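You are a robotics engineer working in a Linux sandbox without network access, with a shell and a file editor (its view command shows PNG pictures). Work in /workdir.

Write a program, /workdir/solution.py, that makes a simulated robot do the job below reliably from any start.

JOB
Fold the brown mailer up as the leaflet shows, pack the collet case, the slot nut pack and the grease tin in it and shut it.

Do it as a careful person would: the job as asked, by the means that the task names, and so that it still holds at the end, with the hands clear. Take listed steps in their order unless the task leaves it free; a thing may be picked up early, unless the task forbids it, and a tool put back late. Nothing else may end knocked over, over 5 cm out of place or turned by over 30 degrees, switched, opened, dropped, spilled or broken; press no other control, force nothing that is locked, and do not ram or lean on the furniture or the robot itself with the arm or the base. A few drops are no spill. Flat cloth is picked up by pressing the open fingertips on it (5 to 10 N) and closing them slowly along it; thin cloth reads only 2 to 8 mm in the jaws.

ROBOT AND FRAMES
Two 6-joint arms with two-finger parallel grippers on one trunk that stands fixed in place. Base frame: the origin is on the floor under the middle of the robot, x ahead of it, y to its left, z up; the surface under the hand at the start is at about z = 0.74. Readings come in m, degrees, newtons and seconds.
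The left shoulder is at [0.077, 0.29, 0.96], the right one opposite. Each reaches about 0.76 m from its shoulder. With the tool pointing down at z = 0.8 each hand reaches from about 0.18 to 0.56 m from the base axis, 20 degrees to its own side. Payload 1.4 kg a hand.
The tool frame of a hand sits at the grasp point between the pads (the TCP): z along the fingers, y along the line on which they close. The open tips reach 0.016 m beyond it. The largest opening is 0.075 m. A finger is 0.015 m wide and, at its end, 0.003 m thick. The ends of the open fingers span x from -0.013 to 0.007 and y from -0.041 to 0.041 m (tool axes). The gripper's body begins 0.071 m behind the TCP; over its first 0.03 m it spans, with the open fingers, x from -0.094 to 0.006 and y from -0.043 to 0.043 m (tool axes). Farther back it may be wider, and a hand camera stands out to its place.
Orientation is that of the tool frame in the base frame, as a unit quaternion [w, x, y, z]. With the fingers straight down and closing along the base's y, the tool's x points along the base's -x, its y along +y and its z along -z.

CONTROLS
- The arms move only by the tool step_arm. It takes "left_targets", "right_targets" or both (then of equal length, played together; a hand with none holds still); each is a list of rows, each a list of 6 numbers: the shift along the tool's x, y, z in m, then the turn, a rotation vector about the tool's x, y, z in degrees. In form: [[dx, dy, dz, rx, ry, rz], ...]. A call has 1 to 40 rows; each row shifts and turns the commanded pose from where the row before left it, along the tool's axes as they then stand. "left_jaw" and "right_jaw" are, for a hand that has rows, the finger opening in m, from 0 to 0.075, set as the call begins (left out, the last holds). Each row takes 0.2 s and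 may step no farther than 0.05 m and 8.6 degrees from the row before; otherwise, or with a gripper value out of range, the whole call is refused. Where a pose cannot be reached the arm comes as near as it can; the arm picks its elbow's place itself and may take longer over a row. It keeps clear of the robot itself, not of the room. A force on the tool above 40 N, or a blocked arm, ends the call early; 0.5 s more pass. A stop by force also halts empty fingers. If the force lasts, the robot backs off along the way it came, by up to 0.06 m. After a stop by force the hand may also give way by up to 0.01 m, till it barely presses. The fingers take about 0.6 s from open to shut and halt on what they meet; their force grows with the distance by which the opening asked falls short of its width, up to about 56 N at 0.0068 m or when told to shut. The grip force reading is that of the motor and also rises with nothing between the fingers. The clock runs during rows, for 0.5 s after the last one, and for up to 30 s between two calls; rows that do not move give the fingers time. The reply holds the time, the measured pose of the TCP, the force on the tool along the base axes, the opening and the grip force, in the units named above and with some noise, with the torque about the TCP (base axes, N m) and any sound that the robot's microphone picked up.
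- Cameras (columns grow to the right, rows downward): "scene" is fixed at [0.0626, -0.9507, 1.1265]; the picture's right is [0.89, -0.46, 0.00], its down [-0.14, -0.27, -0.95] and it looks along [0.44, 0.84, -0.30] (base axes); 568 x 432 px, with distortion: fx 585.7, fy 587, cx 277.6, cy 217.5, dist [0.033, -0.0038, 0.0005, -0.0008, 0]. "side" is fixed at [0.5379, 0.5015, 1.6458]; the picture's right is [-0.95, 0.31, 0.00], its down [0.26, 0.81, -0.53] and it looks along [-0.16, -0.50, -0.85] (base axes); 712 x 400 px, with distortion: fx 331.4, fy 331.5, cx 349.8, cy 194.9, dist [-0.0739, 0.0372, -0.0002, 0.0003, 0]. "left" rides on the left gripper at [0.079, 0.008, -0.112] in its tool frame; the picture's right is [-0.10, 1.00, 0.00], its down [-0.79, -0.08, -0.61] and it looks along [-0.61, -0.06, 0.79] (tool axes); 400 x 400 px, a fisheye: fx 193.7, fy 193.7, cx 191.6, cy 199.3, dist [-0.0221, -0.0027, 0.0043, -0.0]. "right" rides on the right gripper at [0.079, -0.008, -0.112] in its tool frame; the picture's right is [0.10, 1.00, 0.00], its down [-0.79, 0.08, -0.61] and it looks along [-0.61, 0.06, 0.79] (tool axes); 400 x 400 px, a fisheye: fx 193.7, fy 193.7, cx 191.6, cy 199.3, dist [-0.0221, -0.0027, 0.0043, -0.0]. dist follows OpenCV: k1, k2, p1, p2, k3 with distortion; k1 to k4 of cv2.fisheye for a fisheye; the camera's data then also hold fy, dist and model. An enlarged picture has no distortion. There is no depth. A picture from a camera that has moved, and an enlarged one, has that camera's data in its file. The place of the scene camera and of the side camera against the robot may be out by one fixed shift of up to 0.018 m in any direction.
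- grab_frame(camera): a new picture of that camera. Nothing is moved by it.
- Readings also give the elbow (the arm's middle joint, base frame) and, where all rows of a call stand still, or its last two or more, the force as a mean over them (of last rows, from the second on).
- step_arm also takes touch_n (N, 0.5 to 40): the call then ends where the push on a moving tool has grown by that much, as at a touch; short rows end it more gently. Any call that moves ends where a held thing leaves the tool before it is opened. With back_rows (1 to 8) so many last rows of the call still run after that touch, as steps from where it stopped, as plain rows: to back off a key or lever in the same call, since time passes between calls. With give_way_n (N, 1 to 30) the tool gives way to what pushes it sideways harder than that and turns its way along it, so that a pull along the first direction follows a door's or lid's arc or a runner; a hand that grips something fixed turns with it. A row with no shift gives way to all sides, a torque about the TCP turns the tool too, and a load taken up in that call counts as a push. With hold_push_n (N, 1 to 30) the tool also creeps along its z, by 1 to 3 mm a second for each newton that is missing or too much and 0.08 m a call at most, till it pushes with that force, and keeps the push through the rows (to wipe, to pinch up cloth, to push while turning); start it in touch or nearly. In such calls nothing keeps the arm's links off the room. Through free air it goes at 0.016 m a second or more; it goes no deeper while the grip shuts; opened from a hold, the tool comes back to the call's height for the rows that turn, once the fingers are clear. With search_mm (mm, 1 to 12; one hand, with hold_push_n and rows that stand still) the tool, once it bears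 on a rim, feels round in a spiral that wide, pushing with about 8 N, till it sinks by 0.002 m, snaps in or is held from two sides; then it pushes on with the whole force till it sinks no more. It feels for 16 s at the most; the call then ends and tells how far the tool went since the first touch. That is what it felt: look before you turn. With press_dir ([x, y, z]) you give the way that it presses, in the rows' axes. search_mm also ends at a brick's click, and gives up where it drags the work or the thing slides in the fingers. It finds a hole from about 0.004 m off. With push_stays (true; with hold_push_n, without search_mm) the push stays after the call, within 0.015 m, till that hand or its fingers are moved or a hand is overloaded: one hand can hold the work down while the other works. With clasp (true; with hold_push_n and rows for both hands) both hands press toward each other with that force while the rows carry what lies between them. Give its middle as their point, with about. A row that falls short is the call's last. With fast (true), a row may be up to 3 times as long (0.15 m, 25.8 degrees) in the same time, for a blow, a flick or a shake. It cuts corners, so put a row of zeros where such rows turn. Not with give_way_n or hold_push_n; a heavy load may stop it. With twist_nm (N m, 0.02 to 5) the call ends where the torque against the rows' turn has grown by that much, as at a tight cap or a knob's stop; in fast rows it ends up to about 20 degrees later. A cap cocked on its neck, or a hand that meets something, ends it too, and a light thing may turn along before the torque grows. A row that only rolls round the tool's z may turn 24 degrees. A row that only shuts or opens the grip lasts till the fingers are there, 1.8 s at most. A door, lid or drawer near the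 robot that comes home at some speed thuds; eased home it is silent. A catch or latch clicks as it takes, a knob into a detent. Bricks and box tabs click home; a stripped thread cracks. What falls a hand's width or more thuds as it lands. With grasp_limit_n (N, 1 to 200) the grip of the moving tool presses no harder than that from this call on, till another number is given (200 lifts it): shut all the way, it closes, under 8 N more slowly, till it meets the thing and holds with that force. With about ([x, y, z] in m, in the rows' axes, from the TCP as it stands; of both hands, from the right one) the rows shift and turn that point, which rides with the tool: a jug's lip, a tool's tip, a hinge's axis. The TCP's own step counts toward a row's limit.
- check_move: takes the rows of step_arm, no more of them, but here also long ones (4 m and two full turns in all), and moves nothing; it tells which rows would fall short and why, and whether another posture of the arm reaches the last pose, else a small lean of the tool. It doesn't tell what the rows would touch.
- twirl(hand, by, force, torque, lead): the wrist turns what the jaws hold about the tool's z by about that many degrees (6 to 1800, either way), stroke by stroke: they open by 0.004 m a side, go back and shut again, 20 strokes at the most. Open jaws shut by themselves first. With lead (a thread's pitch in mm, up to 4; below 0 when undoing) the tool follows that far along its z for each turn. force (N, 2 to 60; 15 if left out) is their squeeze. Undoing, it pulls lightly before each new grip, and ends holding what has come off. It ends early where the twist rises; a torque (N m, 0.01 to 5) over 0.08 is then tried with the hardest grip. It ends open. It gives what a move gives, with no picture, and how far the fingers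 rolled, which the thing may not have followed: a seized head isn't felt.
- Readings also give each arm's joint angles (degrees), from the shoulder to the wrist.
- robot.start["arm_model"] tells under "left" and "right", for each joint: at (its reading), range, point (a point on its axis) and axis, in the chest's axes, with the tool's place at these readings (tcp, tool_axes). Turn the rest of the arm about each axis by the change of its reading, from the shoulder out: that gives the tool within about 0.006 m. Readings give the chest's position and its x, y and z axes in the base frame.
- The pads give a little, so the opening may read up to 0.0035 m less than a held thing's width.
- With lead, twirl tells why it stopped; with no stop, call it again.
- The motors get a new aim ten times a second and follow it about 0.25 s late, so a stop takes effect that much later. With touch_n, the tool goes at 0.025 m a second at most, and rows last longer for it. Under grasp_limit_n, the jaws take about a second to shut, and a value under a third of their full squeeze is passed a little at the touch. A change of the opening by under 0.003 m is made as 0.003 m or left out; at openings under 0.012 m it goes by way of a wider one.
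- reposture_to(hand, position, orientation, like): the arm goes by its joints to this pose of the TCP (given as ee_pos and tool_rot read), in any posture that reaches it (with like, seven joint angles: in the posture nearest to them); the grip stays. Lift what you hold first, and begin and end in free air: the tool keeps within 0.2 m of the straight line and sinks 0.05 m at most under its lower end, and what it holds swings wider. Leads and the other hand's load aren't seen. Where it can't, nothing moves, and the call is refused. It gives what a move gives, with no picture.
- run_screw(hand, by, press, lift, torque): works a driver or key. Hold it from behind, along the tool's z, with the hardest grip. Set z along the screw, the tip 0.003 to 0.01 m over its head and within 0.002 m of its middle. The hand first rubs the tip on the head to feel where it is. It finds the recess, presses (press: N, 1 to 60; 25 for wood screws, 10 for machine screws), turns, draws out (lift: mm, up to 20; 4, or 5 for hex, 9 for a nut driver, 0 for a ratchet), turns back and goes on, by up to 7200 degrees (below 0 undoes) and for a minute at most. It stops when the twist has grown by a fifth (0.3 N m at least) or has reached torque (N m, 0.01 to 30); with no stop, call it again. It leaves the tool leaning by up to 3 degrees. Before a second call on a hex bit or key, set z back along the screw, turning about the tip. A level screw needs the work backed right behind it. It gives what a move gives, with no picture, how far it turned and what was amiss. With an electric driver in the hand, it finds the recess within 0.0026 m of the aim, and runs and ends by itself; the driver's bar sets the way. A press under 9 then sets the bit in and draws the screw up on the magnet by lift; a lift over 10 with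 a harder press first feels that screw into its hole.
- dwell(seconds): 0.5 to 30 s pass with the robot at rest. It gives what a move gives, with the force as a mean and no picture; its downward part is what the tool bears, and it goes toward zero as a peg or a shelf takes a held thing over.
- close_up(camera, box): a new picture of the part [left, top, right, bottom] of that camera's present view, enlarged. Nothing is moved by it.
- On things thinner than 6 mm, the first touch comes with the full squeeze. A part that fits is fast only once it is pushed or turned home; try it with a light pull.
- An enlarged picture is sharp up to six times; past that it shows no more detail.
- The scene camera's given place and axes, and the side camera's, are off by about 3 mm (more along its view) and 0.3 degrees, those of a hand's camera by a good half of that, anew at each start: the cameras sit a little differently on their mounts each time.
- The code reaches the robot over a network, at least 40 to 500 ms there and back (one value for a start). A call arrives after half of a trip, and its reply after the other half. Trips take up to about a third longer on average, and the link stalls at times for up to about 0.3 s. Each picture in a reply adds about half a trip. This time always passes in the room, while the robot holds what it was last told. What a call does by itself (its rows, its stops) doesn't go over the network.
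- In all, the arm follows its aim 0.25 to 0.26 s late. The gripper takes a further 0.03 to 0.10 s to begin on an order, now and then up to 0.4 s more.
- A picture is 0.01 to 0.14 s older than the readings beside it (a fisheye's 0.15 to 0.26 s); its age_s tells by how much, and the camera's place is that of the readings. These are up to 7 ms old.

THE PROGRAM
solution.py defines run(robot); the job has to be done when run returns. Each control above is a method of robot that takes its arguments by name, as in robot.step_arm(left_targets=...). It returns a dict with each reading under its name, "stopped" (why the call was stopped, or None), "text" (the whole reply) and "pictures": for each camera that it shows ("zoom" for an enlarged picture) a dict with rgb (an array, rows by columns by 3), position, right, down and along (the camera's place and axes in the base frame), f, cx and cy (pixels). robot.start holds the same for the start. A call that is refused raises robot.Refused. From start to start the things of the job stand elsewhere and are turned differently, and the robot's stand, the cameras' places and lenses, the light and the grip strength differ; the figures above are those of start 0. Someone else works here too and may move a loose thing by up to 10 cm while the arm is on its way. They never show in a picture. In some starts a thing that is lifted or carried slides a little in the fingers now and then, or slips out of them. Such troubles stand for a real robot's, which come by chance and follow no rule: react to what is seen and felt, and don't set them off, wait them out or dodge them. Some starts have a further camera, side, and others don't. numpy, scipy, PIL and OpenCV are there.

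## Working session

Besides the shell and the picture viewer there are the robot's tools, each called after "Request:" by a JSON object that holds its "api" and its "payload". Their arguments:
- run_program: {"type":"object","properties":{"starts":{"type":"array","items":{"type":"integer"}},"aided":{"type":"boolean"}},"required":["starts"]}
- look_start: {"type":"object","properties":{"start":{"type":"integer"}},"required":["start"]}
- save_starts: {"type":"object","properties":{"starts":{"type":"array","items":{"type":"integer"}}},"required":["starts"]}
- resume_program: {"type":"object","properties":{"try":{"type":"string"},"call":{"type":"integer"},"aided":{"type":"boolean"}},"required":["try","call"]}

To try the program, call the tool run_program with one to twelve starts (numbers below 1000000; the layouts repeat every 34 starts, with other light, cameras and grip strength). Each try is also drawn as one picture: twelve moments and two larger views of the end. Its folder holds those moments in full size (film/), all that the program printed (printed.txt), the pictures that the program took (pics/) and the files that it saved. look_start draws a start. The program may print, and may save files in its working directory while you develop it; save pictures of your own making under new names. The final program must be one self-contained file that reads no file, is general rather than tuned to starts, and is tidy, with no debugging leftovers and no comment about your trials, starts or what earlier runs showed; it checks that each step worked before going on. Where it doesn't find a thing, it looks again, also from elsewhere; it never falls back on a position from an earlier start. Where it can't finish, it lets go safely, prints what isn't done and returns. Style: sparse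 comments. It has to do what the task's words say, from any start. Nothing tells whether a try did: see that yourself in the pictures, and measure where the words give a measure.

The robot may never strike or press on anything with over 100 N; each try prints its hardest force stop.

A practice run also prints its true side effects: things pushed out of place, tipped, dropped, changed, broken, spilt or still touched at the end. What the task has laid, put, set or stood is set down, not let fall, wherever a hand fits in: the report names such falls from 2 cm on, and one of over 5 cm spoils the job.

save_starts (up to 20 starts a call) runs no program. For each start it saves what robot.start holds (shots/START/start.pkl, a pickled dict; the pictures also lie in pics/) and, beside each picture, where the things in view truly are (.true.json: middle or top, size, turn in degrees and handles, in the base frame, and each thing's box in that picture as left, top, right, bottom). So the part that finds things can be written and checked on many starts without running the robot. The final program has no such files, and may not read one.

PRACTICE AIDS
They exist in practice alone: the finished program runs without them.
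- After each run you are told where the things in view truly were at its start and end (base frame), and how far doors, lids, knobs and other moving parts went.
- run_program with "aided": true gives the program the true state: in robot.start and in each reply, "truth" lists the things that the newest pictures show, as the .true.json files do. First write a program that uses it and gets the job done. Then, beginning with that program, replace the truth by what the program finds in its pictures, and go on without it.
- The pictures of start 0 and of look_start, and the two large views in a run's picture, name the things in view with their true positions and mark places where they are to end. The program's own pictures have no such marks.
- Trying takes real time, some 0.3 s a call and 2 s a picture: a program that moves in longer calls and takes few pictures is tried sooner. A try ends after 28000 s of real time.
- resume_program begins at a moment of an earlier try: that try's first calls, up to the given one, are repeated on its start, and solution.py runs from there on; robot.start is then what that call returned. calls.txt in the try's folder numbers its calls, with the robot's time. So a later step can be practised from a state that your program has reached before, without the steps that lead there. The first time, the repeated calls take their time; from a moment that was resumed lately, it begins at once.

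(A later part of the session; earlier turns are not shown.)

Request:
{"api": "run_program", "payload": {"starts": [239,240,242,243,244,245,246,260,263,266,269,251], "aided": true}}

```text
start 239: the program ran to its end; ended at 1109 s after 566 calls; force stops 2, the hardest at 40 N; side effects: none; picture: runs/151_start239/film.png
truly, at the start (base frame, m): brown mailer middle [0.347, -0.02, 0.741], turned -66.0 degrees; collet case middle [0.295, -0.468, 0.75], turned 141.0 degrees; brown mailer inside top [0.351, -0.019, 0.743], turned -66.0 degrees; slot nut pack middle [0.256, -0.348, 0.751], turned 100.0 degrees; grease tin middle [0.246, 0.261, 0.749], turned -39.0 degrees; brown mailer right front ear middle [0.321, -0.156, 0.741], turned to -0.0 degrees (shut 90.0, open 0.0); brown mailer left front ear middle [0.229, 0.051, 0.741], turned to -0.0 degrees (shut 90.0, open 0.0); brown mailer right inner wall middle [0.42, -0.184, 0.741], turned to 0.0 degrees (shut 90.0, open 0.0); brown mailer left outer wall middle [0.298, 0.089, 0.741], turned to -0.0 degrees (shut 90.0, open 0.0); brown mailer right wall top middle [0.408, -0.157, 0.741], turned to 0.0 degrees (shut 90.0, open 0.0); brown mailer left wall top middle [0.286, 0.117, 0.741], turned to 0.0 degrees (shut 90.0, open 0.0); brown mailer right outer wall middle [0.396, -0.13, 0.741], turned to -0.0 degrees (shut 90.0, open 0.0); brown mailer front wall middle [0.274, -0.053, 0.741], turned to 0.0 degrees (shut 90.0, open 0.0); brown mailer left inner wall middle [0.274, 0.143, 0.741], turned to 0.0 degrees (shut 90.0, open 0.0); brown mailer left back ear middle [0.373, 0.115, 0.741], turned to 0.0 degrees (shut 90.0, open 0.0); brown mailer back wall middle [0.421, 0.012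, 0.741], turned to -0.0 degrees (shut 90.0, open 0.0)
truly, at the end (base frame, m): brown mailer middle [0.383, 0.043, 0.741], turned -88.0 degrees; collet case middle [0.389, 0.033, 0.753], turned 25.0 degrees; brown mailer inside top [0.387, 0.043, 0.743], turned -88.0 degrees; slot nut pack middle [0.386, 0.08, 0.754], turned -168.0 degrees; brown mailer left wall top middle [0.379, 0.133, 0.795], turned to 82.7 degrees (shut 90.0, open 0.0); brown mailer left front ear middle [0.349, 0.132, 0.767], turned to 89.5 degrees (shut 90.0, open 0.0); brown mailer left outer wall middle [0.379, 0.136, 0.768], turned to 89.5 degrees (shut 90.0, open 0.0); brown mailer left inner wall middle [0.38, 0.129, 0.769], turned to 96.5 degrees (shut 90.0, open 0.0); brown mailer left lid wing middle [0.38, 0.125, 0.773], turned to 88.8 degrees (shut 90.0, open 0.0); leaflet middle [0.465, -0.536, 0.873], turned -90.0 degrees; brown mailer left back ear middle [0.409, 0.134, 0.766], turned to 89.5 degrees (shut 90.0, open 0.0); brown mailer right wall top middle [0.387, -0.047, 0.795], turned to 85.6 degrees (shut 90.0, open 0.0); brown mailer lid middle [0.383, 0.043, 0.792], turned to 91.1 degrees (shut 90.0, open 0.0); brown mailer right front ear middle [0.356, -0.049, 0.767], turned to 89.5 degrees (shut 90.0, open 0.0); brown mailer front wall middle [0.329, 0.04, 0.768], turned to 89.1 degrees (shut 90.0, open 0.0); brown mailer tuck flap middle [0.332, 0.041, 0.767], turned to 88.4 degrees (shut 90.0, open 0.0)
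truly, parts that move: brown mailer right front ear turns from 90 (shut) to 0 (open) degrees: -0 at the start, -10.5 to 143.8 on the way, 89.5 at the end; brown mailer left front ear turns from 90 (shut) to 0 (open) degrees: -0 at the start, -5.1 to 147 on the way, 89.5 at the end; brown mailer right inner wall turns from 90 (shut) to 0 (open) degrees: 0 at the start, 0 to 113.6 on the way, 93.6 at the end; brown mailer left outer wall turns from 90 (shut) to 0 (open) degrees: -0 at the start, -0.7 to 90.7 on the way, 89.5 at the end; brown mailer right wall top turns from 90 (shut) to 0 (open) degrees: 0 at the start, 0 to 87.7 on the way, 85.6 at the end; brown mailer left wall top turns from 90 (shut) to 0 (open) degrees: 0 at the start, -0.2 to 98.7 on the way, 82.7 at the end; brown mailer right outer wall turns from 90 (shut) to 0 (open) degrees: -0 at the start, -0 to 90.5 on the way, 89.5 at the end; brown mailer front wall turns from 90 (shut) to 0 (open) degrees: 0 at the start, 0 to 139.7 on the way, 89.1 at the end
[558] off | 383,43 y-87.5 t0 
[561] seen [376.2  45.8 -87.2] err [-6.8  2.8  0.4] lid=91/83 topL=83/77 innerL=96/100 topR=86/80 innerR=94/99
== saved z at call 561 t=1103

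start 240: the program ran to its end; ended at 1310 s after 587 calls; force stops 0; side effects: none; picture: runs/151_start240/film.png
truly, at the start (base frame, m): brown mailer middle [0.283, -0.072, 0.741], turned -112.0 degrees; collet case middle [0.224, -0.449, 0.75], turned -112.0 degrees; brown mailer inside top [0.287, -0.074, 0.743], turned -112.0 degrees; slot nut pack middle [0.312, -0.319, 0.751], turned -54.0 degrees; grease tin middle [0.291, 0.329, 0.749], turned 121.0 degrees; brown mailer left front ear middle [0.252, 0.063, 0.741], turned to -0.0 degrees (shut 90.0, open 0.0); brown mailer left outer wall middle [0.328, 0.039, 0.741], turned to -0.0 degrees (shut 90.0, open 0.0); brown mailer left wall top middle [0.339, 0.067, 0.741], turned to 0.0 degrees (shut 90.0, open 0.0); brown mailer front wall middle [0.209, -0.042, 0.741], turned to 0.0 degrees (shut 90.0, open 0.0); brown mailer left inner wall middle [0.35, 0.094, 0.741], turned to 0.0 degrees (shut 90.0, open 0.0); brown mailer left back ear middle [0.399, 0.004, 0.741], turned to 0.0 degrees (shut 90.0, open 0.0); brown mailer back wall middle [0.358, -0.102, 0.741], turned to -0.0 degrees (shut 90.0, open 0.0); brown mailer right front ear middle [0.168, -0.148, 0.741], turned to -0.0 degrees (shut 90.0, open 0.0); brown mailer right back ear middle [0.315, -0.207, 0.741], turned to 0.0 degrees (shut 90.0, open 0.0); brown mailer right outer wall middle [0.239, -0.184, 0.741], turned to -0.0 degrees (shut 90.0, open 0.0); brown mailer left lid wing middle [0.47, -0.038, 0.741], turned to 0.0 degrees (shut 90.0, open 0.0)
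truly, at the end (base frame, m): brown mailer middle [0.409, 0.043, 0.741], turned -88.0 degrees; collet case middle [0.409, -0.007, 0.753], turned -180.0 degrees; brown mailer inside top [0.413, 0.043, 0.743], turned -88.0 degrees; slot nut pack middle [0.404, 0.097, 0.754], turned -2.0 degrees; grease tin middle [0.393, 0.047, 0.752], turned 104.0 degrees; brown mailer left wall top middle [0.407, 0.133, 0.795], turned to 83.9 degrees (shut 90.0, open 0.0); leaflet middle [0.5, -0.502, 0.873], turned -87.0 degrees; brown mailer left outer wall middle [0.407, 0.136, 0.768], turned to 89.5 degrees (shut 90.0, open 0.0); brown mailer left inner wall middle [0.407, 0.129, 0.769], turned to 95.3 degrees (shut 90.0, open 0.0); brown mailer left lid wing middle [0.407, 0.125, 0.773], turned to 88.8 degrees (shut 90.0, open 0.0); brown mailer left back ear middle [0.437, 0.134, 0.766], turned to 89.5 degrees (shut 90.0, open 0.0); brown mailer right wall top middle [0.412, -0.048, 0.795], turned to 88.8 degrees (shut 90.0, open 0.0); brown mailer right outer wall middle [0.412, -0.051, 0.768], turned to 89.5 degrees (shut 90.0, open 0.0); brown mailer lid middle [0.41, 0.043, 0.792], turned to 91.1 degrees (shut 90.0, open 0.0); brown mailer front wall middle [0.355, 0.041, 0.768], turned to 89.1 degrees (shut 90.0, open 0.0); brown mailer tuck flap middle [0.358, 0.041, 0.767], turned to 88.4 degrees (shut 90.0, open 0.0)
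truly, parts that move: brown mailer left front ear turns from 90 (shut) to 0 (open) degrees: -0 at the start, -4 to 148.4 on the way, 89.5 at the end; brown mailer left outer wall turns from 90 (shut) to 0 (open) degrees: -0 at the start, -0.2 to 90.7 on the way, 89.5 at the end; brown mailer left wall top turns from 90 (shut) to 0 (open) degrees: 0 at the start, -0.5 to 98.7 on the way, 83.9 at the end; brown mailer front wall turns from 90 (shut) to 0 (open) degrees: 0 at the start, 0 to 139.4 on the way, 89.1 at the end; brown mailer left inner wall turns from 90 (shut) to 0 (open) degrees: 0 at the start, -0.4 to 106.9 on the way, 95.3 at the end; brown mailer left back ear turns from 90 (shut) to 0 (open) degrees: 0 at the start, -3.9 to 131.7 on the way, 89.5 at the end; brown mailer back wall turns from 90 (shut) to 0 (open) degrees: -0 at the start, -0 to 91.5 on the way, 91.4 at the end; brown mailer right front ear turns from 90 (shut) to 0 (open) degrees: -0 at the start, -9.9 to 148.3 on the way, 89.5 at the end
[579] off | 409,43 y-88.5 t0 
[582] seen [400.4  37.2 -89.4] err [-8.6 -5.8 -0.9] lid=91/84 topL=84/78 innerL=95/100 feR=90/85 topR=89/79 innerR=90/100
== saved z at call 582 t=1302

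start 242: the program ran to its end; ended at 1416 s after 613 calls; force stops 0; side effects: none; picture: runs/151_start242/film.png
truly, at the start (base frame, m): brown mailer middle [0.405, 0.03, 0.741], turned 28.0 degrees; collet case middle [0.373, -0.226, 0.75], turned 2.0 degrees; brown mailer inside top [0.403, 0.033, 0.743], turned 28.0 degrees; slot nut pack middle [0.225, -0.219, 0.751], turned 157.0 degrees; grease tin middle [0.267, 0.38, 0.749], turned -174.0 degrees; brown mailer left front ear middle [0.342, -0.093, 0.741], turned to -0.0 degrees (shut 90.0, open 0.0); brown mailer left wall top middle [0.272, -0.041, 0.741], turned to 0.0 degrees (shut 90.0, open 0.0); brown mailer left inner wall middle [0.246, -0.054, 0.741], turned to 0.0 degrees (shut 90.0, open 0.0); brown mailer left outer wall middle [0.299, -0.027, 0.741], turned to -0.0 degrees (shut 90.0, open 0.0); brown mailer left lid wing middle [0.24, 0.124, 0.741], turned to 0.0 degrees (shut 90.0, open 0.0); brown mailer front wall middle [0.442, -0.041, 0.741], turned to 0.0 degrees (shut 90.0, open 0.0); brown mailer left back ear middle [0.267, 0.046, 0.741], turned to 0.0 degrees (shut 90.0, open 0.0); brown mailer lid middle [0.33, 0.17, 0.741], turned to -0.0 degrees (shut 90.0, open 0.0); brown mailer back wall middle [0.367, 0.101, 0.741], turned to -0.0 degrees (shut 90.0, open 0.0); brown mailer tuck flap middle [0.294, 0.237, 0.741], turned to -0.0 degrees (shut 90.0, open 0.0); brown mailer right lid wing middle [0.419, 0.219, 0.741], turned to 0.0 degrees (shut 90.0, open 0.0)
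truly, at the end (base frame, m): collet case middle [0.402, -0.005, 0.753], turned 2.0 degrees; slot nut pack middle [0.403, 0.093, 0.754], turned -180.0 degrees; grease tin middle [0.39, 0.052, 0.752], turned 89.0 degrees; brown mailer left wall top middle [0.405, 0.137, 0.795], turned to 83.9 degrees (shut 90.0, open 0.0); leaflet middle [0.505, -0.482, 0.873], turned -90.0 degrees; brown mailer left front ear middle [0.374, 0.136, 0.767], turned to 89.5 degrees (shut 90.0, open 0.0); brown mailer left outer wall middle [0.405, 0.14, 0.768], turned to 89.5 degrees (shut 90.0, open 0.0); brown mailer left inner wall middle [0.405, 0.133, 0.769], turned to 95.3 degrees (shut 90.0, open 0.0); brown mailer left lid wing middle [0.406, 0.129, 0.773], turned to 88.8 degrees (shut 90.0, open 0.0); brown mailer left back ear middle [0.435, 0.137, 0.766], turned to 89.5 degrees (shut 90.0, open 0.0); brown mailer lid middle [0.407, 0.047, 0.792], turned to 91.2 degrees (shut 90.0, open 0.0); brown mailer front wall middle [0.352, 0.046, 0.768], turned to 89.1 degrees (shut 90.0, open 0.0); brown mailer tuck flap middle [0.356, 0.046, 0.767], turned to 88.4 degrees (shut 90.0, open 0.0); brown mailer right wall top middle [0.409, -0.043, 0.794], turned to 91.4 degrees (shut 90.0, open 0.0); brown mailer right outer wall middle [0.409, -0.047, 0.768], turned to 89.5 degrees (shut 90.0, open 0.0); brown mailer right inner wall middle [0.408, -0.04, 0.768], turned to 87.9 degrees (shut 90.0, open 0.0)
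truly, parts that move: brown mailer left front ear turns from 90 (shut) to 0 (open) degrees: -0 at the start, -4.8 to 147.2 on the way, 89.5 at the end; brown mailer left wall top turns from 90 (shut) to 0 (open) degrees: 0 at the start, -0.4 to 98.7 on the way, 83.9 at the end; brown mailer left inner wall turns from 90 (shut) to 0 (open) degrees: 0 at the start, -0.4 to 109 on the way, 95.3 at the end; brown mailer left outer wall turns from 90 (shut) to 0 (open) degrees: -0 at the start, -0.4 to 90.7 on the way, 89.5 at the end; brown mailer left lid wing turns from 90 (shut) to 0 (open) degrees: 0 at the start, -6.6 to 89.7 on the way, 88.8 at the end; brown mailer front wall turns from 90 (shut) to 0 (open) degrees: 0 at the start, -0.1 to 139.6 on the way, 89.1 at the end; brown mailer left back ear turns from 90 (shut) to 0 (open) degrees: 0 at the start, -3.6 to 131.9 on the way, 89.5 at the end; brown mailer lid turns from 90 (shut) to 0 (open) degrees: -0 at the start, -1.6 to 91.2 on the way, 91.2 at the end
[605] off | 407,47 y-88.8 t0 
[608] seen [393.9  52.2 -88.1] err [-13.1   5.2   0.6] lid=91/83 topL=84/78 innerL=95/100 topR=91/77 innerR=88/100
== saved z at call 608 t=1407

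start 243: the program ran to its end; ended at 1073 s after 536 calls; force stops 0; side effects: none; picture: runs/151_start243/film.png
truly, at the start (base frame, m): brown mailer middle [0.312, 0.102, 0.741], turned -85.0 degrees; collet case middle [0.511, -0.063, 0.75], turned 64.0 degrees; brown mailer inside top [0.316, 0.102, 0.743], turned -85.0 degrees; slot nut pack middle [0.349, -0.186, 0.751], turned -163.0 degrees; grease tin middle [0.267, 0.401, 0.749], turned 10.0 degrees; brown mailer right front ear middle [0.243, -0.018, 0.741], turned to -0.0 degrees (shut 90.0, open 0.0); brown mailer right wall top middle [0.325, -0.047, 0.741], turned to 0.0 degrees (shut 90.0, open 0.0); brown mailer right outer wall middle [0.322, -0.018, 0.741], turned to -0.0 degrees (shut 90.0, open 0.0); brown mailer right inner wall middle [0.327, -0.076, 0.741], turned to 0.0 degrees (shut 90.0, open 0.0); brown mailer right back ear middle [0.4, -0.004, 0.741], turned to 0.0 degrees (shut 90.0, open 0.0); brown mailer front wall middle [0.232, 0.095, 0.741], turned to 0.0 degrees (shut 90.0, open 0.0); brown mailer left outer wall middle [0.302, 0.222, 0.741], turned to -0.0 degrees (shut 90.0, open 0.0); brown mailer left wall top middle [0.299, 0.251, 0.741], turned to 0.0 degrees (shut 90.0, open 0.0); brown mailer left inner wall middle [0.297, 0.281, 0.741], turned to 0.0 degrees (shut 90.0, open 0.0); brown mailer left back ear middle [0.381, 0.222, 0.741], turned to 0.0 degrees (shut 90.0, open 0.0); brown mailer left front ear middle [0.223, 0.208, 0.741], turned to -0.0 degrees (shut 90.0, open 0.0)
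truly, at the end (base frame, m): brown mailer middle [0.403, 0.03, 0.741], turned -91.0 degrees; grease tin middle [0.394, 0.033, 0.752], turned 21.0 degrees; leaflet middle [0.552, -0.366, 0.873], turned -93.0 degrees; brown mailer left wall top middle [0.403, 0.121, 0.795], turned to 81.7 degrees (shut 90.0, open 0.0); brown mailer left front ear middle [0.373, 0.121, 0.767], turned to 89.5 degrees (shut 90.0, open 0.0); brown mailer left outer wall middle [0.403, 0.124, 0.768], turned to 89.5 degrees (shut 90.0, open 0.0); brown mailer left inner wall middle [0.403, 0.117, 0.769], turned to 97.4 degrees (shut 90.0, open 0.0); brown mailer left lid wing middle [0.403, 0.113, 0.773], turned to 88.8 degrees (shut 90.0, open 0.0); brown mailer left back ear middle [0.433, 0.12, 0.766], turned to 89.5 degrees (shut 90.0, open 0.0); brown mailer right wall top middle [0.402, -0.06, 0.795], turned to 89.4 degrees (shut 90.0, open 0.0); brown mailer right front ear middle [0.371, -0.06, 0.767], turned to 89.5 degrees (shut 90.0, open 0.0); brown mailer right outer wall middle [0.402, -0.063, 0.768], turned to 89.5 degrees (shut 90.0, open 0.0); brown mailer right inner wall middle [0.402, -0.056, 0.769], turned to 89.9 degrees (shut 90.0, open 0.0); brown mailer lid middle [0.403, 0.03, 0.792], turned to 91.2 degrees (shut 90.0, open 0.0); brown mailer front wall middle [0.348, 0.031, 0.768], turned to 89.1 degrees (shut 90.0, open 0.0); brown mailer tuck flap middle [0.351, 0.031, 0.767], turned to 88.4 degrees (shut 90.0, open 0.0)
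truly, parts that move: brown mailer right front ear turns from 90 (shut) to 0 (open) degrees: -0 at the start, -9.6 to 143.6 on the way, 89.5 at the end; brown mailer right wall top turns from 90 (shut) to 0 (open) degrees: 0 at the start, -0.6 to 90.8 on the way, 89.4 at the end; brown mailer right outer wall turns from 90 (shut) to 0 (open) degrees: -0 at the start, -0 to 90.5 on the way, 89.5 at the end; brown mailer right inner wall turns from 90 (shut) to 0 (open) degrees: 0 at the start, -0.4 to 113.3 on the way, 89.9 at the end; brown mailer right back ear turns from 90 (shut) to 0 (open) degrees: 0 at the start, -1.3 to 131.6 on the way, 89.5 at the end; brown mailer front wall turns from 90 (shut) to 0 (open) degrees: 0 at the start, 0 to 139.3 on the way, 89.1 at the end; brown mailer left outer wall turns from 90 (shut) to 0 (open) degrees: -0 at the start, -0.5 to 90.5 on the way, 89.5 at the end; brown mailer left wall top turns from 90 (shut) to 0 (open) degrees: 0 at the start, -0.5 to 98.3 on the way, 81.7 at the end
[528] off | 403,30 y-90.5 t0 
[531] seen [397.7  33.4 -89.7] err [-5.3  3.4  0.8] lid=91/83 topR=89/77 innerR=90/100
== saved z at call 531 t=1067

start 244: the program ran to its end; ended at 1231 s after 555 calls; force stops 0; side effects: none; picture: runs/151_start244/film.png
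truly, at the start (base frame, m): brown mailer middle [0.261, -0.083, 0.741], turned -70.0 degrees; collet case middle [0.414, -0.29, 0.75], turned -52.0 degrees; brown mailer inside top [0.265, -0.081, 0.743], turned -70.0 degrees; slot nut pack middle [0.319, -0.429, 0.751], turned -125.0 degrees; grease tin middle [0.32, 0.252, 0.749], turned -158.0 degrees; brown mailer left back ear middle [0.296, 0.051, 0.741], turned to 0.0 degrees (shut 90.0, open 0.0); brown mailer left outer wall middle [0.22, 0.03, 0.741], turned to -0.0 degrees (shut 90.0, open 0.0); brown mailer back wall middle [0.337, -0.055, 0.741], turned to -0.0 degrees (shut 90.0, open 0.0); brown mailer left wall top middle [0.209, 0.058, 0.741], turned to 0.0 degrees (shut 90.0, open 0.0); brown mailer left inner wall middle [0.199, 0.086, 0.741], turned to 0.0 degrees (shut 90.0, open 0.0); brown mailer left lid wing middle [0.377, 0.067, 0.741], turned to 0.0 degrees (shut 90.0, open 0.0); brown mailer left front ear middle [0.147, -0.003, 0.741], turned to -0.0 degrees (shut 90.0, open 0.0); brown mailer front wall middle [0.185, -0.11, 0.741], turned to 0.0 degrees (shut 90.0, open 0.0); brown mailer lid middle [0.411, -0.028, 0.741], turned to -0.0 degrees (shut 90.0, open 0.0); brown mailer right back ear middle [0.374, -0.162, 0.741], turned to 0.0 degrees (shut 90.0, open 0.0); brown mailer right outer wall middle [0.302, -0.195, 0.741], turned to -0.0 degrees (shut 90.0, open 0.0)
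truly, at the end (base frame, m): brown mailer middle [0.379, 0.055, 0.741], turned -86.0 degrees; brown mailer inside top [0.383, 0.055, 0.743], turned -86.0 degrees; slot nut pack middle [0.378, 0.102, 0.754], turned 175.0 degrees; brown mailer left wall top middle [0.372, 0.145, 0.795], turned to 83.6 degrees (shut 90.0, open 0.0); brown mailer left outer wall middle [0.372, 0.148, 0.768], turned to 89.5 degrees (shut 90.0, open 0.0); brown mailer left inner wall middle [0.372, 0.141, 0.769], turned to 95.6 degrees (shut 90.0, open 0.0); brown mailer left lid wing middle [0.373, 0.137, 0.773], turned to 88.8 degrees (shut 90.0, open 0.0); brown mailer left back ear middle [0.402, 0.147, 0.766], turned to 89.5 degrees (shut 90.0, open 0.0); brown mailer lid middle [0.379, 0.055, 0.792], turned to 91.2 degrees (shut 90.0, open 0.0); brown mailer front wall middle [0.325, 0.051, 0.768], turned to 89.1 degrees (shut 90.0, open 0.0); door lever middle [0.556, 0.561, 1.021], turned to -0.0 degrees (shut 0.0, open 40.0); brown mailer back wall middle [0.432, 0.059, 0.768], turned to 91.4 degrees (shut 90.0, open 0.0); leaflet middle [0.526, -0.573, 0.873], turned -87.0 degrees; brown mailer right wall top middle [0.386, -0.035, 0.794], turned to 92.9 degrees (shut 90.0, open 0.0); brown mailer right front ear middle [0.355, -0.037, 0.767], turned to 89.5 degrees (shut 90.0, open 0.0); brown mailer right outer wall middle [0.386, -0.038, 0.768], turned to 89.5 degrees (shut 90.0, open 0.0)
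truly, parts that move: brown mailer left back ear turns from 90 (shut) to 0 (open) degrees: 0 at the start, -3.7 to 132.6 on the way, 89.5 at the end; brown mailer left outer wall turns from 90 (shut) to 0 (open) degrees: -0 at the start, -9.8 to 90.7 on the way, 89.5 at the end; brown mailer back wall turns from 90 (shut) to 0 (open) degrees: -0 at the start, -0 to 91.5 on the way, 91.4 at the end; brown mailer left wall top turns from 90 (shut) to 0 (open) degrees: 0 at the start, -0.3 to 98.6 on the way, 83.6 at the end; brown mailer left inner wall turns from 90 (shut) to 0 (open) degrees: 0 at the start, -0.4 to 102.1 on the way, 95.6 at the end; brown mailer left lid wing turns from 90 (shut) to 0 (open) degrees: 0 at the start, -6.3 to 91.2 on the way, 88.8 at the end; brown mailer left front ear turns from 90 (shut) to 0 (open) degrees: -0 at the start, -5.6 to 141.1 on the way, 89.5 at the end; brown mailer front wall turns from 90 (shut) to 0 (open) degrees: 0 at the start, 0 to 139.7 on the way, 89.1 at the end
[547] off | 379,55 y-85.7 t0 
[550] seen [370.8  65.5 -84. ] err [-8.2 10.5  1.7] lid=91/85 topL=84/77 innerL=96/100 topR=93/76 innerR=86/101
== saved z at call 550 t=1223

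start 245: the program ran to its end; ended at 993 s after 468 calls; force stops 0; side effects: none; picture: runs/151_start245/film.png
truly, at the start (base frame, m): brown mailer middle [0.259, 0.145, 0.741], turned -93.0 degrees; collet case middle [0.298, -0.142, 0.75], turned 0.0 degrees; brown mailer inside top [0.263, 0.145, 0.743], turned -93.0 degrees; slot nut pack middle [0.473, -0.068, 0.751], turned -118.0 degrees; grease tin middle [0.419, 0.348, 0.749], turned -87.0 degrees; brown mailer right inner wall middle [0.25, -0.034, 0.741], turned to 0.0 degrees (shut 90.0, open 0.0); brown mailer right wall top middle [0.251, -0.004, 0.741], turned to 0.0 degrees (shut 90.0, open 0.0); brown mailer right outer wall middle [0.253, 0.025, 0.741], turned to -0.0 degrees (shut 90.0, open 0.0); brown mailer right back ear middle [0.332, 0.028, 0.741], turned to 0.0 degrees (shut 90.0, open 0.0); brown mailer right front ear middle [0.174, 0.036, 0.741], turned to -0.0 degrees (shut 90.0, open 0.0); brown mailer right lid wing middle [0.414, 0.036, 0.741], turned to 0.0 degrees (shut 90.0, open 0.0); brown mailer left outer wall middle [0.265, 0.265, 0.741], turned to -0.0 degrees (shut 90.0, open 0.0); brown mailer left wall top middle [0.267, 0.295, 0.741], turned to 0.0 degrees (shut 90.0, open 0.0); brown mailer left back ear middle [0.344, 0.254, 0.741], turned to 0.0 degrees (shut 90.0, open 0.0); brown mailer left inner wall middle [0.268, 0.324, 0.741], turned to 0.0 degrees (shut 90.0, open 0.0); brown mailer back wall middle [0.34, 0.141, 0.741], turned to -0.0 degrees (shut 90.0, open 0.0)
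truly, at the end (base frame, m): brown mailer middle [0.411, 0.023, 0.741], turned -91.0 degrees; collet case middle [0.405, -0.029, 0.753], turned -1.0 degrees; brown mailer inside top [0.415, 0.023, 0.743], turned -91.0 degrees; slot nut pack middle [0.406, 0.077, 0.754], turned 169.0 degrees; grease tin middle [0.395, 0.025, 0.752], turned -87.0 degrees; brown mailer left wall top middle [0.412, 0.113, 0.795], turned to 82.6 degrees (shut 90.0, open 0.0); leaflet middle [0.546, -0.435, 0.873], turned -90.0 degrees; brown mailer left outer wall middle [0.412, 0.116, 0.768], turned to 89.5 degrees (shut 90.0, open 0.0); brown mailer left inner wall middle [0.412, 0.109, 0.769], turned to 96.5 degrees (shut 90.0, open 0.0); brown mailer left lid wing middle [0.412, 0.105, 0.773], turned to 88.8 degrees (shut 90.0, open 0.0); brown mailer left back ear middle [0.442, 0.113, 0.766], turned to 89.5 degrees (shut 90.0, open 0.0); brown mailer right wall top middle [0.409, -0.067, 0.794], turned to 91.9 degrees (shut 90.0, open 0.0); brown mailer right outer wall middle [0.409, -0.071, 0.768], turned to 89.5 degrees (shut 90.0, open 0.0); brown mailer right inner wall middle [0.409, -0.063, 0.768], turned to 87.3 degrees (shut 90.0, open 0.0); brown mailer right lid wing middle [0.409, -0.059, 0.773], turned to 88.8 degrees (shut 90.0, open 0.0); brown mailer lid middle [0.411, 0.023, 0.792], turned to 91.2 degrees (shut 90.0, open 0.0)
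truly, parts that move: brown mailer right inner wall turns from 90 (shut) to 0 (open) degrees: 0 at the start, -0.4 to 110.2 on the way, 87.3 at the end; brown mailer right wall top turns from 90 (shut) to 0 (open) degrees: 0 at the start, -0.4 to 93.6 on the way, 91.9 at the end; brown mailer right outer wall turns from 90 (shut) to 0 (open) degrees: -0 at the start, -0 to 90.5 on the way, 89.5 at the end; brown mailer right back ear turns from 90 (shut) to 0 (open) degrees: 0 at the start, -4.8 to 135.2 on the way, 89.5 at the end; brown mailer right front ear turns from 90 (shut) to 0 (open) degrees: -0 at the start, -10.1 to 143.4 on the way, 89.5 at the end; brown mailer right lid wing turns from 90 (shut) to 0 (open) degrees: 0 at the start, 0 to 91.9 on the way, 88.8 at the end; brown mailer left outer wall turns from 90 (shut) to 0 (open) degrees: -0 at the start, -0.2 to 90.5 on the way, 89.5 at the end; brown mailer left wall top turns from 90 (shut) to 0 (open) degrees: 0 at the start, -0.5 to 98.5 on the way, 82.6 at the end
[460] off | 411,23 y-90.6 t0 
[463] seen [399.3  34.6 -89.1] err [-11.7  11.6   1.8] lid=91/84 topL=83/79 innerL=96/100 topR=92/79 innerR=87/100
== saved z at call 463 t=986

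start 246: the program ran to its end; ended at 931 s after 387 calls; force stops 1, the hardest at 40 N; side effects: none; picture: runs/151_start246/film.png
truly, at the start (base frame, m): brown mailer middle [0.318, 0.165, 0.741], turned 171.0 degrees; collet case middle [0.482, 0.022, 0.75], turned -100.0 degrees; brown mailer inside top [0.318, 0.161, 0.743], turned 171.0 degrees; slot nut pack middle [0.362, -0.258, 0.751], turned 118.0 degrees; grease tin middle [0.405, 0.39, 0.749], turned -63.0 degrees; brown mailer lid middle [0.294, 0.007, 0.741], turned to -0.0 degrees (shut 90.0, open 0.0); brown mailer front wall middle [0.33, 0.244, 0.741], turned to 0.0 degrees (shut 90.0, open 0.0); brown mailer tuck flap middle [0.282, -0.067, 0.741], turned to -0.0 degrees (shut 90.0, open 0.0); brown mailer left front ear middle [0.442, 0.226, 0.741], turned to -0.0 degrees (shut 90.0, open 0.0); brown mailer right lid wing middle [0.194, 0.022, 0.741], turned to 0.0 degrees (shut 90.0, open 0.0); brown mailer back wall middle [0.306, 0.085, 0.741], turned to -0.0 degrees (shut 90.0, open 0.0); brown mailer left lid wing middle [0.394, -0.009, 0.741], turned to 0.0 degrees (shut 90.0, open 0.0); brown mailer left outer wall middle [0.437, 0.147, 0.741], turned to -0.0 degrees (shut 90.0, open 0.0); brown mailer right back ear middle [0.194, 0.104, 0.741], turned to 0.0 degrees (shut 90.0, open 0.0); brown mailer right front ear middle [0.218, 0.261, 0.741], turned to -0.0 degrees (shut 90.0, open 0.0); brown mailer left wall top middle [0.466, 0.142, 0.741], turned to 0.0 degrees (shut 90.0, open 0.0)
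truly, at the end (base frame, m): brown mailer middle [0.363, 0.136, 0.741], turned -88.0 degrees; collet case middle [0.254, -0.346, 0.75], turned -109.0 degrees; brown mailer inside top [0.367, 0.136, 0.743], turned -88.0 degrees; slot nut pack middle [0.362, -0.258, 0.751], turned 118.0 degrees; grease tin middle [0.474, 0.452, 0.749], turned -63.0 degrees; brown mailer right lid wing middle [0.439, 0.037, 0.846], turned to 1.0 degrees (shut 90.0, open 0.0); brown mailer left lid wing middle [0.431, 0.239, 0.846], turned to 4.1 degrees (shut 90.0, open 0.0); brown mailer left back ear middle [0.396, 0.231, 0.771], turned to 79.8 degrees (shut 90.0, open 0.0); brown mailer left inner wall middle [0.357, 0.315, 0.742], turned to -0.1 degrees (shut 90.0, open 0.0); brown mailer right back ear middle [0.401, 0.044, 0.771], turned to 81.2 degrees (shut 90.0, open 0.0); brown mailer right inner wall middle [0.368, -0.043, 0.743], turned to -0.0 degrees (shut 90.0, open 0.0); brown mailer tuck flap middle [0.449, 0.139, 0.919], turned to 0.2 degrees (shut 90.0, open 0.0); brown mailer left wall top middle [0.358, 0.286, 0.742], turned to 0.3 degrees (shut 90.0, open 0.0); brown mailer right wall top middle [0.367, -0.014, 0.742], turned to 0.1 degrees (shut 90.0, open 0.0); brown mailer left outer wall middle [0.359, 0.256, 0.742], turned to 0.0 degrees (shut 90.0, open 0.0); brown mailer left front ear middle [0.326, 0.225, 0.769], turned to 89.5 degrees (shut 90.0, open 0.0)
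truly, parts that move: brown mailer lid turns from 90 (shut) to 0 (open) degrees: -0 at the start, -0.6 to 8.4 on the way, 0.8 at the end; brown mailer front wall turns from 90 (shut) to 0 (open) degrees: 0 at the start, 0 to 139.3 on the way, 83.1 at the end; brown mailer tuck flap turns from 90 (shut) to 0 (open) degrees: -0 at the start, -0 to 0.2 on the way, 0.2 at the end; brown mailer left front ear turns from 90 (shut) to 0 (open) degrees: -0 at the start, -4.6 to 150.7 on the way, 89.5 at the end; brown mailer right lid wing turns from 90 (shut) to 0 (open) degrees: 0 at the start, 0 to 1.4 on the way, 1 at the end; brown mailer back wall turns from 90 (shut) to 0 (open) degrees: -0 at the start, -0 to 89.8 on the way, 79.1 at the end; brown mailer left lid wing turns from 90 (shut) to 0 (open) degrees: 0 at the start, -6 to 34 on the way, 4.1 at the end; brown mailer left outer wall turns from 90 (shut) to 0 (open) degrees: -0 at the start, -0.1 to 0.6 on the way, 0 at the end
[387] seen [367.4 133.3 -88.5] err [ 4.4 -2.7 -0.5] feL=90/79 topL=0/-3 beR=81/74 topR=0/-4
FAILED Trouble('rolling a side wall in failed') [('fold_sides', 1732), ('attempt', 971)]
[387]  | 363,136 y-88.1 t0

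start 260: the program ran to its end; ended at 996 s after 506 calls; force stops 0; side effects: none; picture: runs/151_start260/film.png
truly, at the start (base frame, m): brown mailer middle [0.352, 0.064, 0.741], turned -93.0 degrees; collet case middle [0.297, -0.332, 0.75], turned 36.0 degrees; brown mailer inside top [0.356, 0.064, 0.743], turned -93.0 degrees; slot nut pack middle [0.28, -0.158, 0.751], turned -6.0 degrees; grease tin middle [0.47, 0.343, 0.749], turned 100.0 degrees; brown mailer front wall middle [0.272, 0.068, 0.741], turned to 0.0 degrees (shut 90.0, open 0.0); brown mailer left front ear middle [0.278, 0.181, 0.741], turned to -0.0 degrees (shut 90.0, open 0.0); brown mailer left outer wall middle [0.357, 0.184, 0.741], turned to -0.0 degrees (shut 90.0, open 0.0); brown mailer left wall top middle [0.359, 0.214, 0.741], turned to 0.0 degrees (shut 90.0, open 0.0); brown mailer back wall middle [0.432, 0.061, 0.741], turned to -0.0 degrees (shut 90.0, open 0.0); brown mailer left back ear middle [0.436, 0.174, 0.741], turned to 0.0 degrees (shut 90.0, open 0.0); brown mailer left inner wall middle [0.36, 0.243, 0.741], turned to 0.0 degrees (shut 90.0, open 0.0); brown mailer right front ear middle [0.268, -0.046, 0.741], turned to -0.0 degrees (shut 90.0, open 0.0); brown mailer right wall top middle [0.345, -0.085, 0.741], turned to 0.0 degrees (shut 90.0, open 0.0); brown mailer right inner wall middle [0.344, -0.115, 0.741], turned to 0.0 degrees (shut 90.0, open 0.0); brown mailer right outer wall middle [0.347, -0.056, 0.741], turned to -0.0 degrees (shut 90.0, open 0.0)
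truly, at the end (base frame, m): brown mailer middle [0.403, 0.028, 0.741], turned -91.0 degrees; collet case middle [0.4, -0.023, 0.753], turned -1.0 degrees; slot nut pack middle [0.402, 0.083, 0.754], turned -9.0 degrees; grease tin middle [0.394, 0.031, 0.752], turned 98.0 degrees; leaflet middle [0.52, -0.313, 0.873], turned -111.0 degrees; brown mailer left wall top middle [0.404, 0.119, 0.795], turned to 83.2 degrees (shut 90.0, open 0.0); brown mailer left front ear middle [0.373, 0.119, 0.767], turned to 89.5 degrees (shut 90.0, open 0.0); brown mailer left outer wall middle [0.404, 0.122, 0.768], turned to 89.5 degrees (shut 90.0, open 0.0); brown mailer left inner wall middle [0.404, 0.115, 0.769], turned to 96.0 degrees (shut 90.0, open 0.0); brown mailer left lid wing middle [0.404, 0.111, 0.773], turned to 88.8 degrees (shut 90.0, open 0.0); brown mailer left back ear middle [0.434, 0.118, 0.766], turned to 89.5 degrees (shut 90.0, open 0.0); brown mailer right wall top middle [0.402, -0.062, 0.795], turned to 87.5 degrees (shut 90.0, open 0.0); brown mailer right front ear middle [0.371, -0.061, 0.767], turned to 89.5 degrees (shut 90.0, open 0.0); brown mailer right outer wall middle [0.402, -0.065, 0.768], turned to 89.5 degrees (shut 90.0, open 0.0); brown mailer right inner wall middle [0.402, -0.058, 0.769], turned to 91.8 degrees (shut 90.0, open 0.0); brown mailer right lid wing middle [0.402, -0.054, 0.773], turned to 88.8 degrees (shut 90.0, open 0.0)
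truly, parts that move: brown mailer front wall turns from 90 (shut) to 0 (open) degrees: 0 at the start, 0 to 139.3 on the way, 89.1 at the end; brown mailer left front ear turns from 90 (shut) to 0 (open) degrees: -0 at the start, -5.9 to 146.9 on the way, 89.5 at the end; brown mailer left outer wall turns from 90 (shut) to 0 (open) degrees: -0 at the start, -0.4 to 90.7 on the way, 89.5 at the end; brown mailer left wall top turns from 90 (shut) to 0 (open) degrees: 0 at the start, -0.2 to 98.7 on the way, 83.2 at the end; brown mailer back wall turns from 90 (shut) to 0 (open) degrees: -0 at the start, -0 to 91.5 on the way, 91.4 at the end; brown mailer left back ear turns from 90 (shut) to 0 (open) degrees: 0 at the start, -2.5 to 131.8 on the way, 89.5 at the end; brown mailer left inner wall turns from 90 (shut) to 0 (open) degrees: 0 at the start, -0.2 to 105.5 on the way, 96 at the end; brown mailer right front ear turns from 90 (shut) to 0 (open) degrees: -0 at the start, -9.6 to 141.3 on the way, 89.5 at the end
[498] off | 403,28 y-90.6 t0 
[501] seen [399.7  35.4 -90.4] err [-3.3  7.4  0.2] lid=91/83 topL=83/79 innerL=96/100 topR=88/80 innerR=92/100
== saved z at call 501 t=990

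start 263: the program ran to its end; ended at 502 s after 227 calls; force stops 0; side effects: mailer is still touched; mailer right side is still touched; mailer right inner is still touched; picture: runs/151_start263/film.png
truly, at the start (base frame, m): brown mailer middle [0.367, -0.035, 0.741], turned -25.0 degrees; collet case middle [0.222, -0.348, 0.75], turned -17.0 degrees; brown mailer inside top [0.369, -0.031, 0.743], turned -25.0 degrees; slot nut pack middle [0.253, -0.206, 0.751], turned -170.0 degrees; grease tin middle [0.238, 0.28, 0.749], turned -63.0 degrees; brown mailer left outer wall middle [0.259, 0.017, 0.741], turned to -0.0 degrees (shut 90.0, open 0.0); brown mailer left wall top middle [0.232, 0.029, 0.741], turned to 0.0 degrees (shut 90.0, open 0.0); brown mailer left back ear middle [0.299, 0.085, 0.741], turned to 0.0 degrees (shut 90.0, open 0.0); brown mailer left inner wall middle [0.206, 0.042, 0.741], turned to 0.0 degrees (shut 90.0, open 0.0); brown mailer left front ear middle [0.231, -0.058, 0.741], turned to -0.0 degrees (shut 90.0, open 0.0); brown mailer back wall middle [0.402, 0.038, 0.741], turned to -0.0 degrees (shut 90.0, open 0.0); brown mailer left lid wing middle [0.345, 0.154, 0.741], turned to 0.0 degrees (shut 90.0, open 0.0); brown mailer front wall middle [0.333, -0.107, 0.741], turned to 0.0 degrees (shut 90.0, open 0.0); brown mailer lid middle [0.436, 0.109, 0.741], turned to -0.0 degrees (shut 90.0, open 0.0); leaflet middle [0.46, -0.486, 0.873], turned -103.0 degrees; brown mailer right front ear middle [0.436, -0.155, 0.741], turned to -0.0 degrees (shut 90.0, open 0.0)
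truly, at the end (base frame, m): brown mailer middle [0.371, 0.064, 0.743], turned -88.0 degrees; collet case middle [0.222, -0.348, 0.75], turned -17.0 degrees; brown mailer inside top [0.375, 0.065, 0.745], turned -88.0 degrees; slot nut pack middle [0.253, -0.206, 0.751], turned -170.0 degrees; grease tin middle [0.238, 0.28, 0.749], turned -63.0 degrees; brown mailer right front ear middle [0.34, -0.026, 0.772], turned to 90.0 degrees (shut 90.0, open 0.0); brown mailer right outer wall middle [0.374, -0.028, 0.771], turned to 90.5 degrees (shut 90.0, open 0.0); brown mailer right inner wall middle [0.374, -0.022, 0.774], turned to 115.0 degrees (shut 90.0, open 0.0); brown mailer left front ear middle [0.333, 0.154, 0.769], turned to 87.7 degrees (shut 90.0, open 0.0); brown mailer left outer wall middle [0.366, 0.184, 0.742], turned to 1.3 degrees (shut 90.0, open 0.0); brown mailer right wall top middle [0.374, -0.024, 0.799], turned to 64.8 degrees (shut 90.0, open 0.0); brown mailer left back ear middle [0.401, 0.161, 0.769], turned to 78.9 degrees (shut 90.0, open 0.0); brown mailer right back ear middle [0.408, -0.023, 0.773], turned to 90.0 degrees (shut 90.0, open 0.0); brown mailer left wall top middle [0.365, 0.214, 0.742], turned to 0.2 degrees (shut 90.0, open 0.0); brown mailer left inner wall middle [0.363, 0.243, 0.742], turned to -0.1 degrees (shut 90.0, open 0.0); brown mailer front wall middle [0.313, 0.063, 0.769], turned to 82.8 degrees (shut 90.0, open 0.0)
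truly, parts that move: brown mailer left outer wall turns from 90 (shut) to 0 (open) degrees: -0 at the start, -0.1 to 1.4 on the way, 1.3 at the end; brown mailer left wall top turns from 90 (shut) to 0 (open) degrees: 0 at the start, -0.5 to 0.2 on the way, 0.2 at the end; brown mailer left back ear turns from 90 (shut) to 0 (open) degrees: 0 at the start, -4.1 to 134 on the way, 78.9 at the end; brown mailer left inner wall turns from 90 (shut) to 0 (open) degrees: 0 at the start, -0.3 to 0.1 on the way, -0.1 at the end; brown mailer left front ear turns from 90 (shut) to 0 (open) degrees: -0 at the start, -5.6 to 148.1 on the way, 87.7 at the end; brown mailer back wall turns from 90 (shut) to 0 (open) degrees: -0 at the start, -0 to 90.7 on the way, 80.3 at the end; brown mailer left lid wing turns from 90 (shut) to 0 (open) degrees: 0 at the start, -7.2 to 38.6 on the way, 3.1 at the end; brown mailer front wall turns from 90 (shut) to 0 (open) degrees: 0 at the start, -0.1 to 139.6 on the way, 82.8 at the end
[226] wring -8 at [-88  -9   8] F [  9   3 -12] w11.7 | 371,64 y-87.8 t1 topR=65 innerR=115
  [227] text: right hand short: row 1 (row 1: the arm would meet the other arm; short by 0.018 m and 5.0 degrees)
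too many stops

start 266: the program ran to its end; ended at 1094 s after 550 calls; force stops 1, the hardest at 40 N; side effects: none; picture: runs/151_start266/film.png
truly, at the start (base frame, m): brown mailer middle [0.368, 0.208, 0.741], turned 56.0 degrees; collet case middle [0.41, -0.129, 0.75], turned 136.0 degrees; brown mailer inside top [0.365, 0.211, 0.743], turned 56.0 degrees; slot nut pack middle [0.299, -0.048, 0.751], turned 150.0 degrees; grease tin middle [0.238, 0.478, 0.749], turned 173.0 degrees; brown mailer right lid wing middle [0.293, 0.383, 0.741], turned to 0.0 degrees (shut 90.0, open 0.0); brown mailer right back ear middle [0.367, 0.347, 0.741], turned to 0.0 degrees (shut 90.0, open 0.0); brown mailer lid middle [0.236, 0.299, 0.741], turned to -0.0 degrees (shut 90.0, open 0.0); brown mailer back wall middle [0.301, 0.254, 0.741], turned to -0.0 degrees (shut 90.0, open 0.0); brown mailer tuck flap middle [0.174, 0.341, 0.741], turned to -0.0 degrees (shut 90.0, open 0.0); brown mailer right outer wall middle [0.436, 0.307, 0.741], turned to -0.0 degrees (shut 90.0, open 0.0); brown mailer right wall top middle [0.453, 0.332, 0.741], turned to 0.0 degrees (shut 90.0, open 0.0); brown mailer right inner wall middle [0.469, 0.356, 0.741], turned to 0.0 degrees (shut 90.0, open 0.0); leaflet middle [0.566, -0.358, 0.873], turned -89.0 degrees; brown mailer left lid wing middle [0.178, 0.216, 0.741], turned to 0.0 degrees (shut 90.0, open 0.0); brown mailer right front ear middle [0.497, 0.257, 0.741], turned to -0.0 degrees (shut 90.0, open 0.0)
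truly, at the end (base frame, m): brown mailer middle [0.359, 0.032, 0.741], turned -88.0 degrees; collet case middle [0.356, -0.014, 0.753], turned 4.0 degrees; brown mailer inside top [0.363, 0.033, 0.743], turned -88.0 degrees; slot nut pack middle [0.367, 0.078, 0.754], turned 177.0 degrees; grease tin middle [0.339, 0.037, 0.752], turned 54.0 degrees; brown mailer left inner wall middle [0.356, 0.119, 0.77], turned to 99.0 degrees (shut 90.0, open 0.0); brown mailer right inner wall middle [0.362, -0.054, 0.769], turned to 91.8 degrees (shut 90.0, open 0.0); brown mailer left outer wall middle [0.355, 0.126, 0.768], turned to 89.5 degrees (shut 90.0, open 0.0); brown mailer right outer wall middle [0.362, -0.061, 0.768], turned to 89.5 degrees (shut 90.0, open 0.0); brown mailer right front ear middle [0.331, -0.059, 0.767], turned to 89.5 degrees (shut 90.0, open 0.0); brown mailer left wall top middle [0.356, 0.123, 0.795], turned to 80.1 degrees (shut 90.0, open 0.0); brown mailer left front ear middle [0.325, 0.121, 0.767], turned to 89.5 degrees (shut 90.0, open 0.0); brown mailer right wall top middle [0.362, -0.058, 0.795], turned to 87.5 degrees (shut 90.0, open 0.0); brown mailer left back ear middle [0.386, 0.123, 0.767], turned to 89.5 degrees (shut 90.0, open 0.0); brown mailer right back ear middle [0.392, -0.057, 0.767], turned to 89.5 degrees (shut 90.0, open 0.0); brown mailer front wall middle [0.304, 0.03, 0.768], turned to 89.4 degrees (shut 90.0, open 0.0)
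truly, parts that move: brown mailer right lid wing turns from 90 (shut) to 0 (open) degrees: 0 at the start, 0 to 1.4 on the way, 1 at the end; brown mailer right back ear turns from 90 (shut) to 0 (open) degrees: 0 at the start, -1 to 136.3 on the way, 89.5 at the end; brown mailer lid turns from 90 (shut) to 0 (open) degrees: -0 at the start, -0.9 to 6.3 on the way, 0.5 at the end; brown mailer back wall turns from 90 (shut) to 0 (open) degrees: -0 at the start, -0 to 89.4 on the way, 89.4 at the end; brown mailer tuck flap turns from 90 (shut) to 0 (open) degrees: -0 at the start, -0 to 0.1 on the way, 0.1 at the end; brown mailer right outer wall turns from 90 (shut) to 0 (open) degrees: -0 at the start, -0 to 90.5 on the way, 89.5 at the end; brown mailer right wall top turns from 90 (shut) to 0 (open) degrees: 0 at the start, -0.1 to 89.1 on the way, 87.5 at the end; brown mailer right inner wall turns from 90 (shut) to 0 (open) degrees: 0 at the start, -0.1 to 110.4 on the way, 91.8 at the end
== saved p at call 542 t=1079
  [550] stopped: stopped in row 4 (left hand): the arm was blocked (arm near the other arm); the commanded pose is now the meas
too many stops

start 269: the program ran to its end; ended at 1516 s after 697 calls; force stops 1, the hardest at 40 N; side effects: none; picture: runs/151_start269/film.png
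truly, at the start (base frame, m): brown mailer middle [0.413, 0.152, 0.741], turned 2.0 degrees; collet case middle [0.283, -0.217, 0.75], turned 105.0 degrees; brown mailer inside top [0.413, 0.156, 0.743], turned 2.0 degrees; slot nut pack middle [0.461, -0.067, 0.751], turned -178.0 degrees; grease tin middle [0.291, 0.496, 0.749], turned -119.0 degrees; brown mailer left front ear middle [0.303, 0.068, 0.741], turned to -0.0 degrees (shut 90.0, open 0.0); brown mailer left back ear middle [0.297, 0.227, 0.741], turned to 0.0 degrees (shut 90.0, open 0.0); brown mailer front wall middle [0.417, 0.072, 0.741], turned to 0.0 degrees (shut 90.0, open 0.0); brown mailer left outer wall middle [0.293, 0.147, 0.741], turned to -0.0 degrees (shut 90.0, open 0.0); brown mailer left wall top middle [0.264, 0.146, 0.741], turned to 0.0 degrees (shut 90.0, open 0.0); brown mailer left inner wall middle [0.234, 0.145, 0.741], turned to 0.0 degrees (shut 90.0, open 0.0); brown mailer left lid wing middle [0.306, 0.308, 0.741], turned to 0.0 degrees (shut 90.0, open 0.0); brown mailer back wall middle [0.41, 0.233, 0.741], turned to -0.0 degrees (shut 90.0, open 0.0); brown mailer lid middle [0.407, 0.311, 0.741], turned to -0.0 degrees (shut 90.0, open 0.0); brown mailer right front ear middle [0.53, 0.078, 0.741], turned to -0.0 degrees (shut 90.0, open 0.0); brown mailer tuck flap middle [0.404, 0.387, 0.741], turned to -0.0 degrees (shut 90.0, open 0.0)
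truly, at the end (base frame, m): brown mailer middle [0.313, 0.232, 0.741], turned -43.0 degrees; collet case middle [0.354, 0.184, 0.753], turned 47.0 degrees; brown mailer inside top [0.316, 0.235, 0.743], turned -43.0 degrees; slot nut pack middle [0.288, 0.251, 0.754], turned -134.0 degrees; grease tin middle [0.32, 0.216, 0.752], turned -138.0 degrees; brown mailer right lid wing middle [0.398, 0.187, 0.842], turned to 52.7 degrees (shut 90.0, open 0.0); brown mailer right wall top middle [0.379, 0.171, 0.795], turned to 87.6 degrees (shut 90.0, open 0.0); brown mailer left lid wing middle [0.26, 0.317, 0.842], turned to 43.0 degrees (shut 90.0, open 0.0); brown mailer tuck flap middle [0.326, 0.246, 0.917], turned to -0.7 degrees (shut 90.0, open 0.0); brown mailer right front ear middle [0.359, 0.149, 0.767], turned to 89.5 degrees (shut 90.0, open 0.0); brown mailer right outer wall middle [0.382, 0.169, 0.768], turned to 89.5 degrees (shut 90.0, open 0.0); brown mailer right inner wall middle [0.377, 0.174, 0.769], turned to 91.6 degrees (shut 90.0, open 0.0); brown mailer right back ear middle [0.4, 0.194, 0.766], turned to 89.5 degrees (shut 90.0, open 0.0); brown mailer lid middle [0.339, 0.261, 0.845], turned to 15.2 degrees (shut 90.0, open 0.0); brown mailer left wall top middle [0.246, 0.293, 0.794], turned to 94.8 degrees (shut 90.0, open 0.0); brown mailer left front ear middle [0.226, 0.271, 0.767], turned to 89.5 degrees (shut 90.0, open 0.0)
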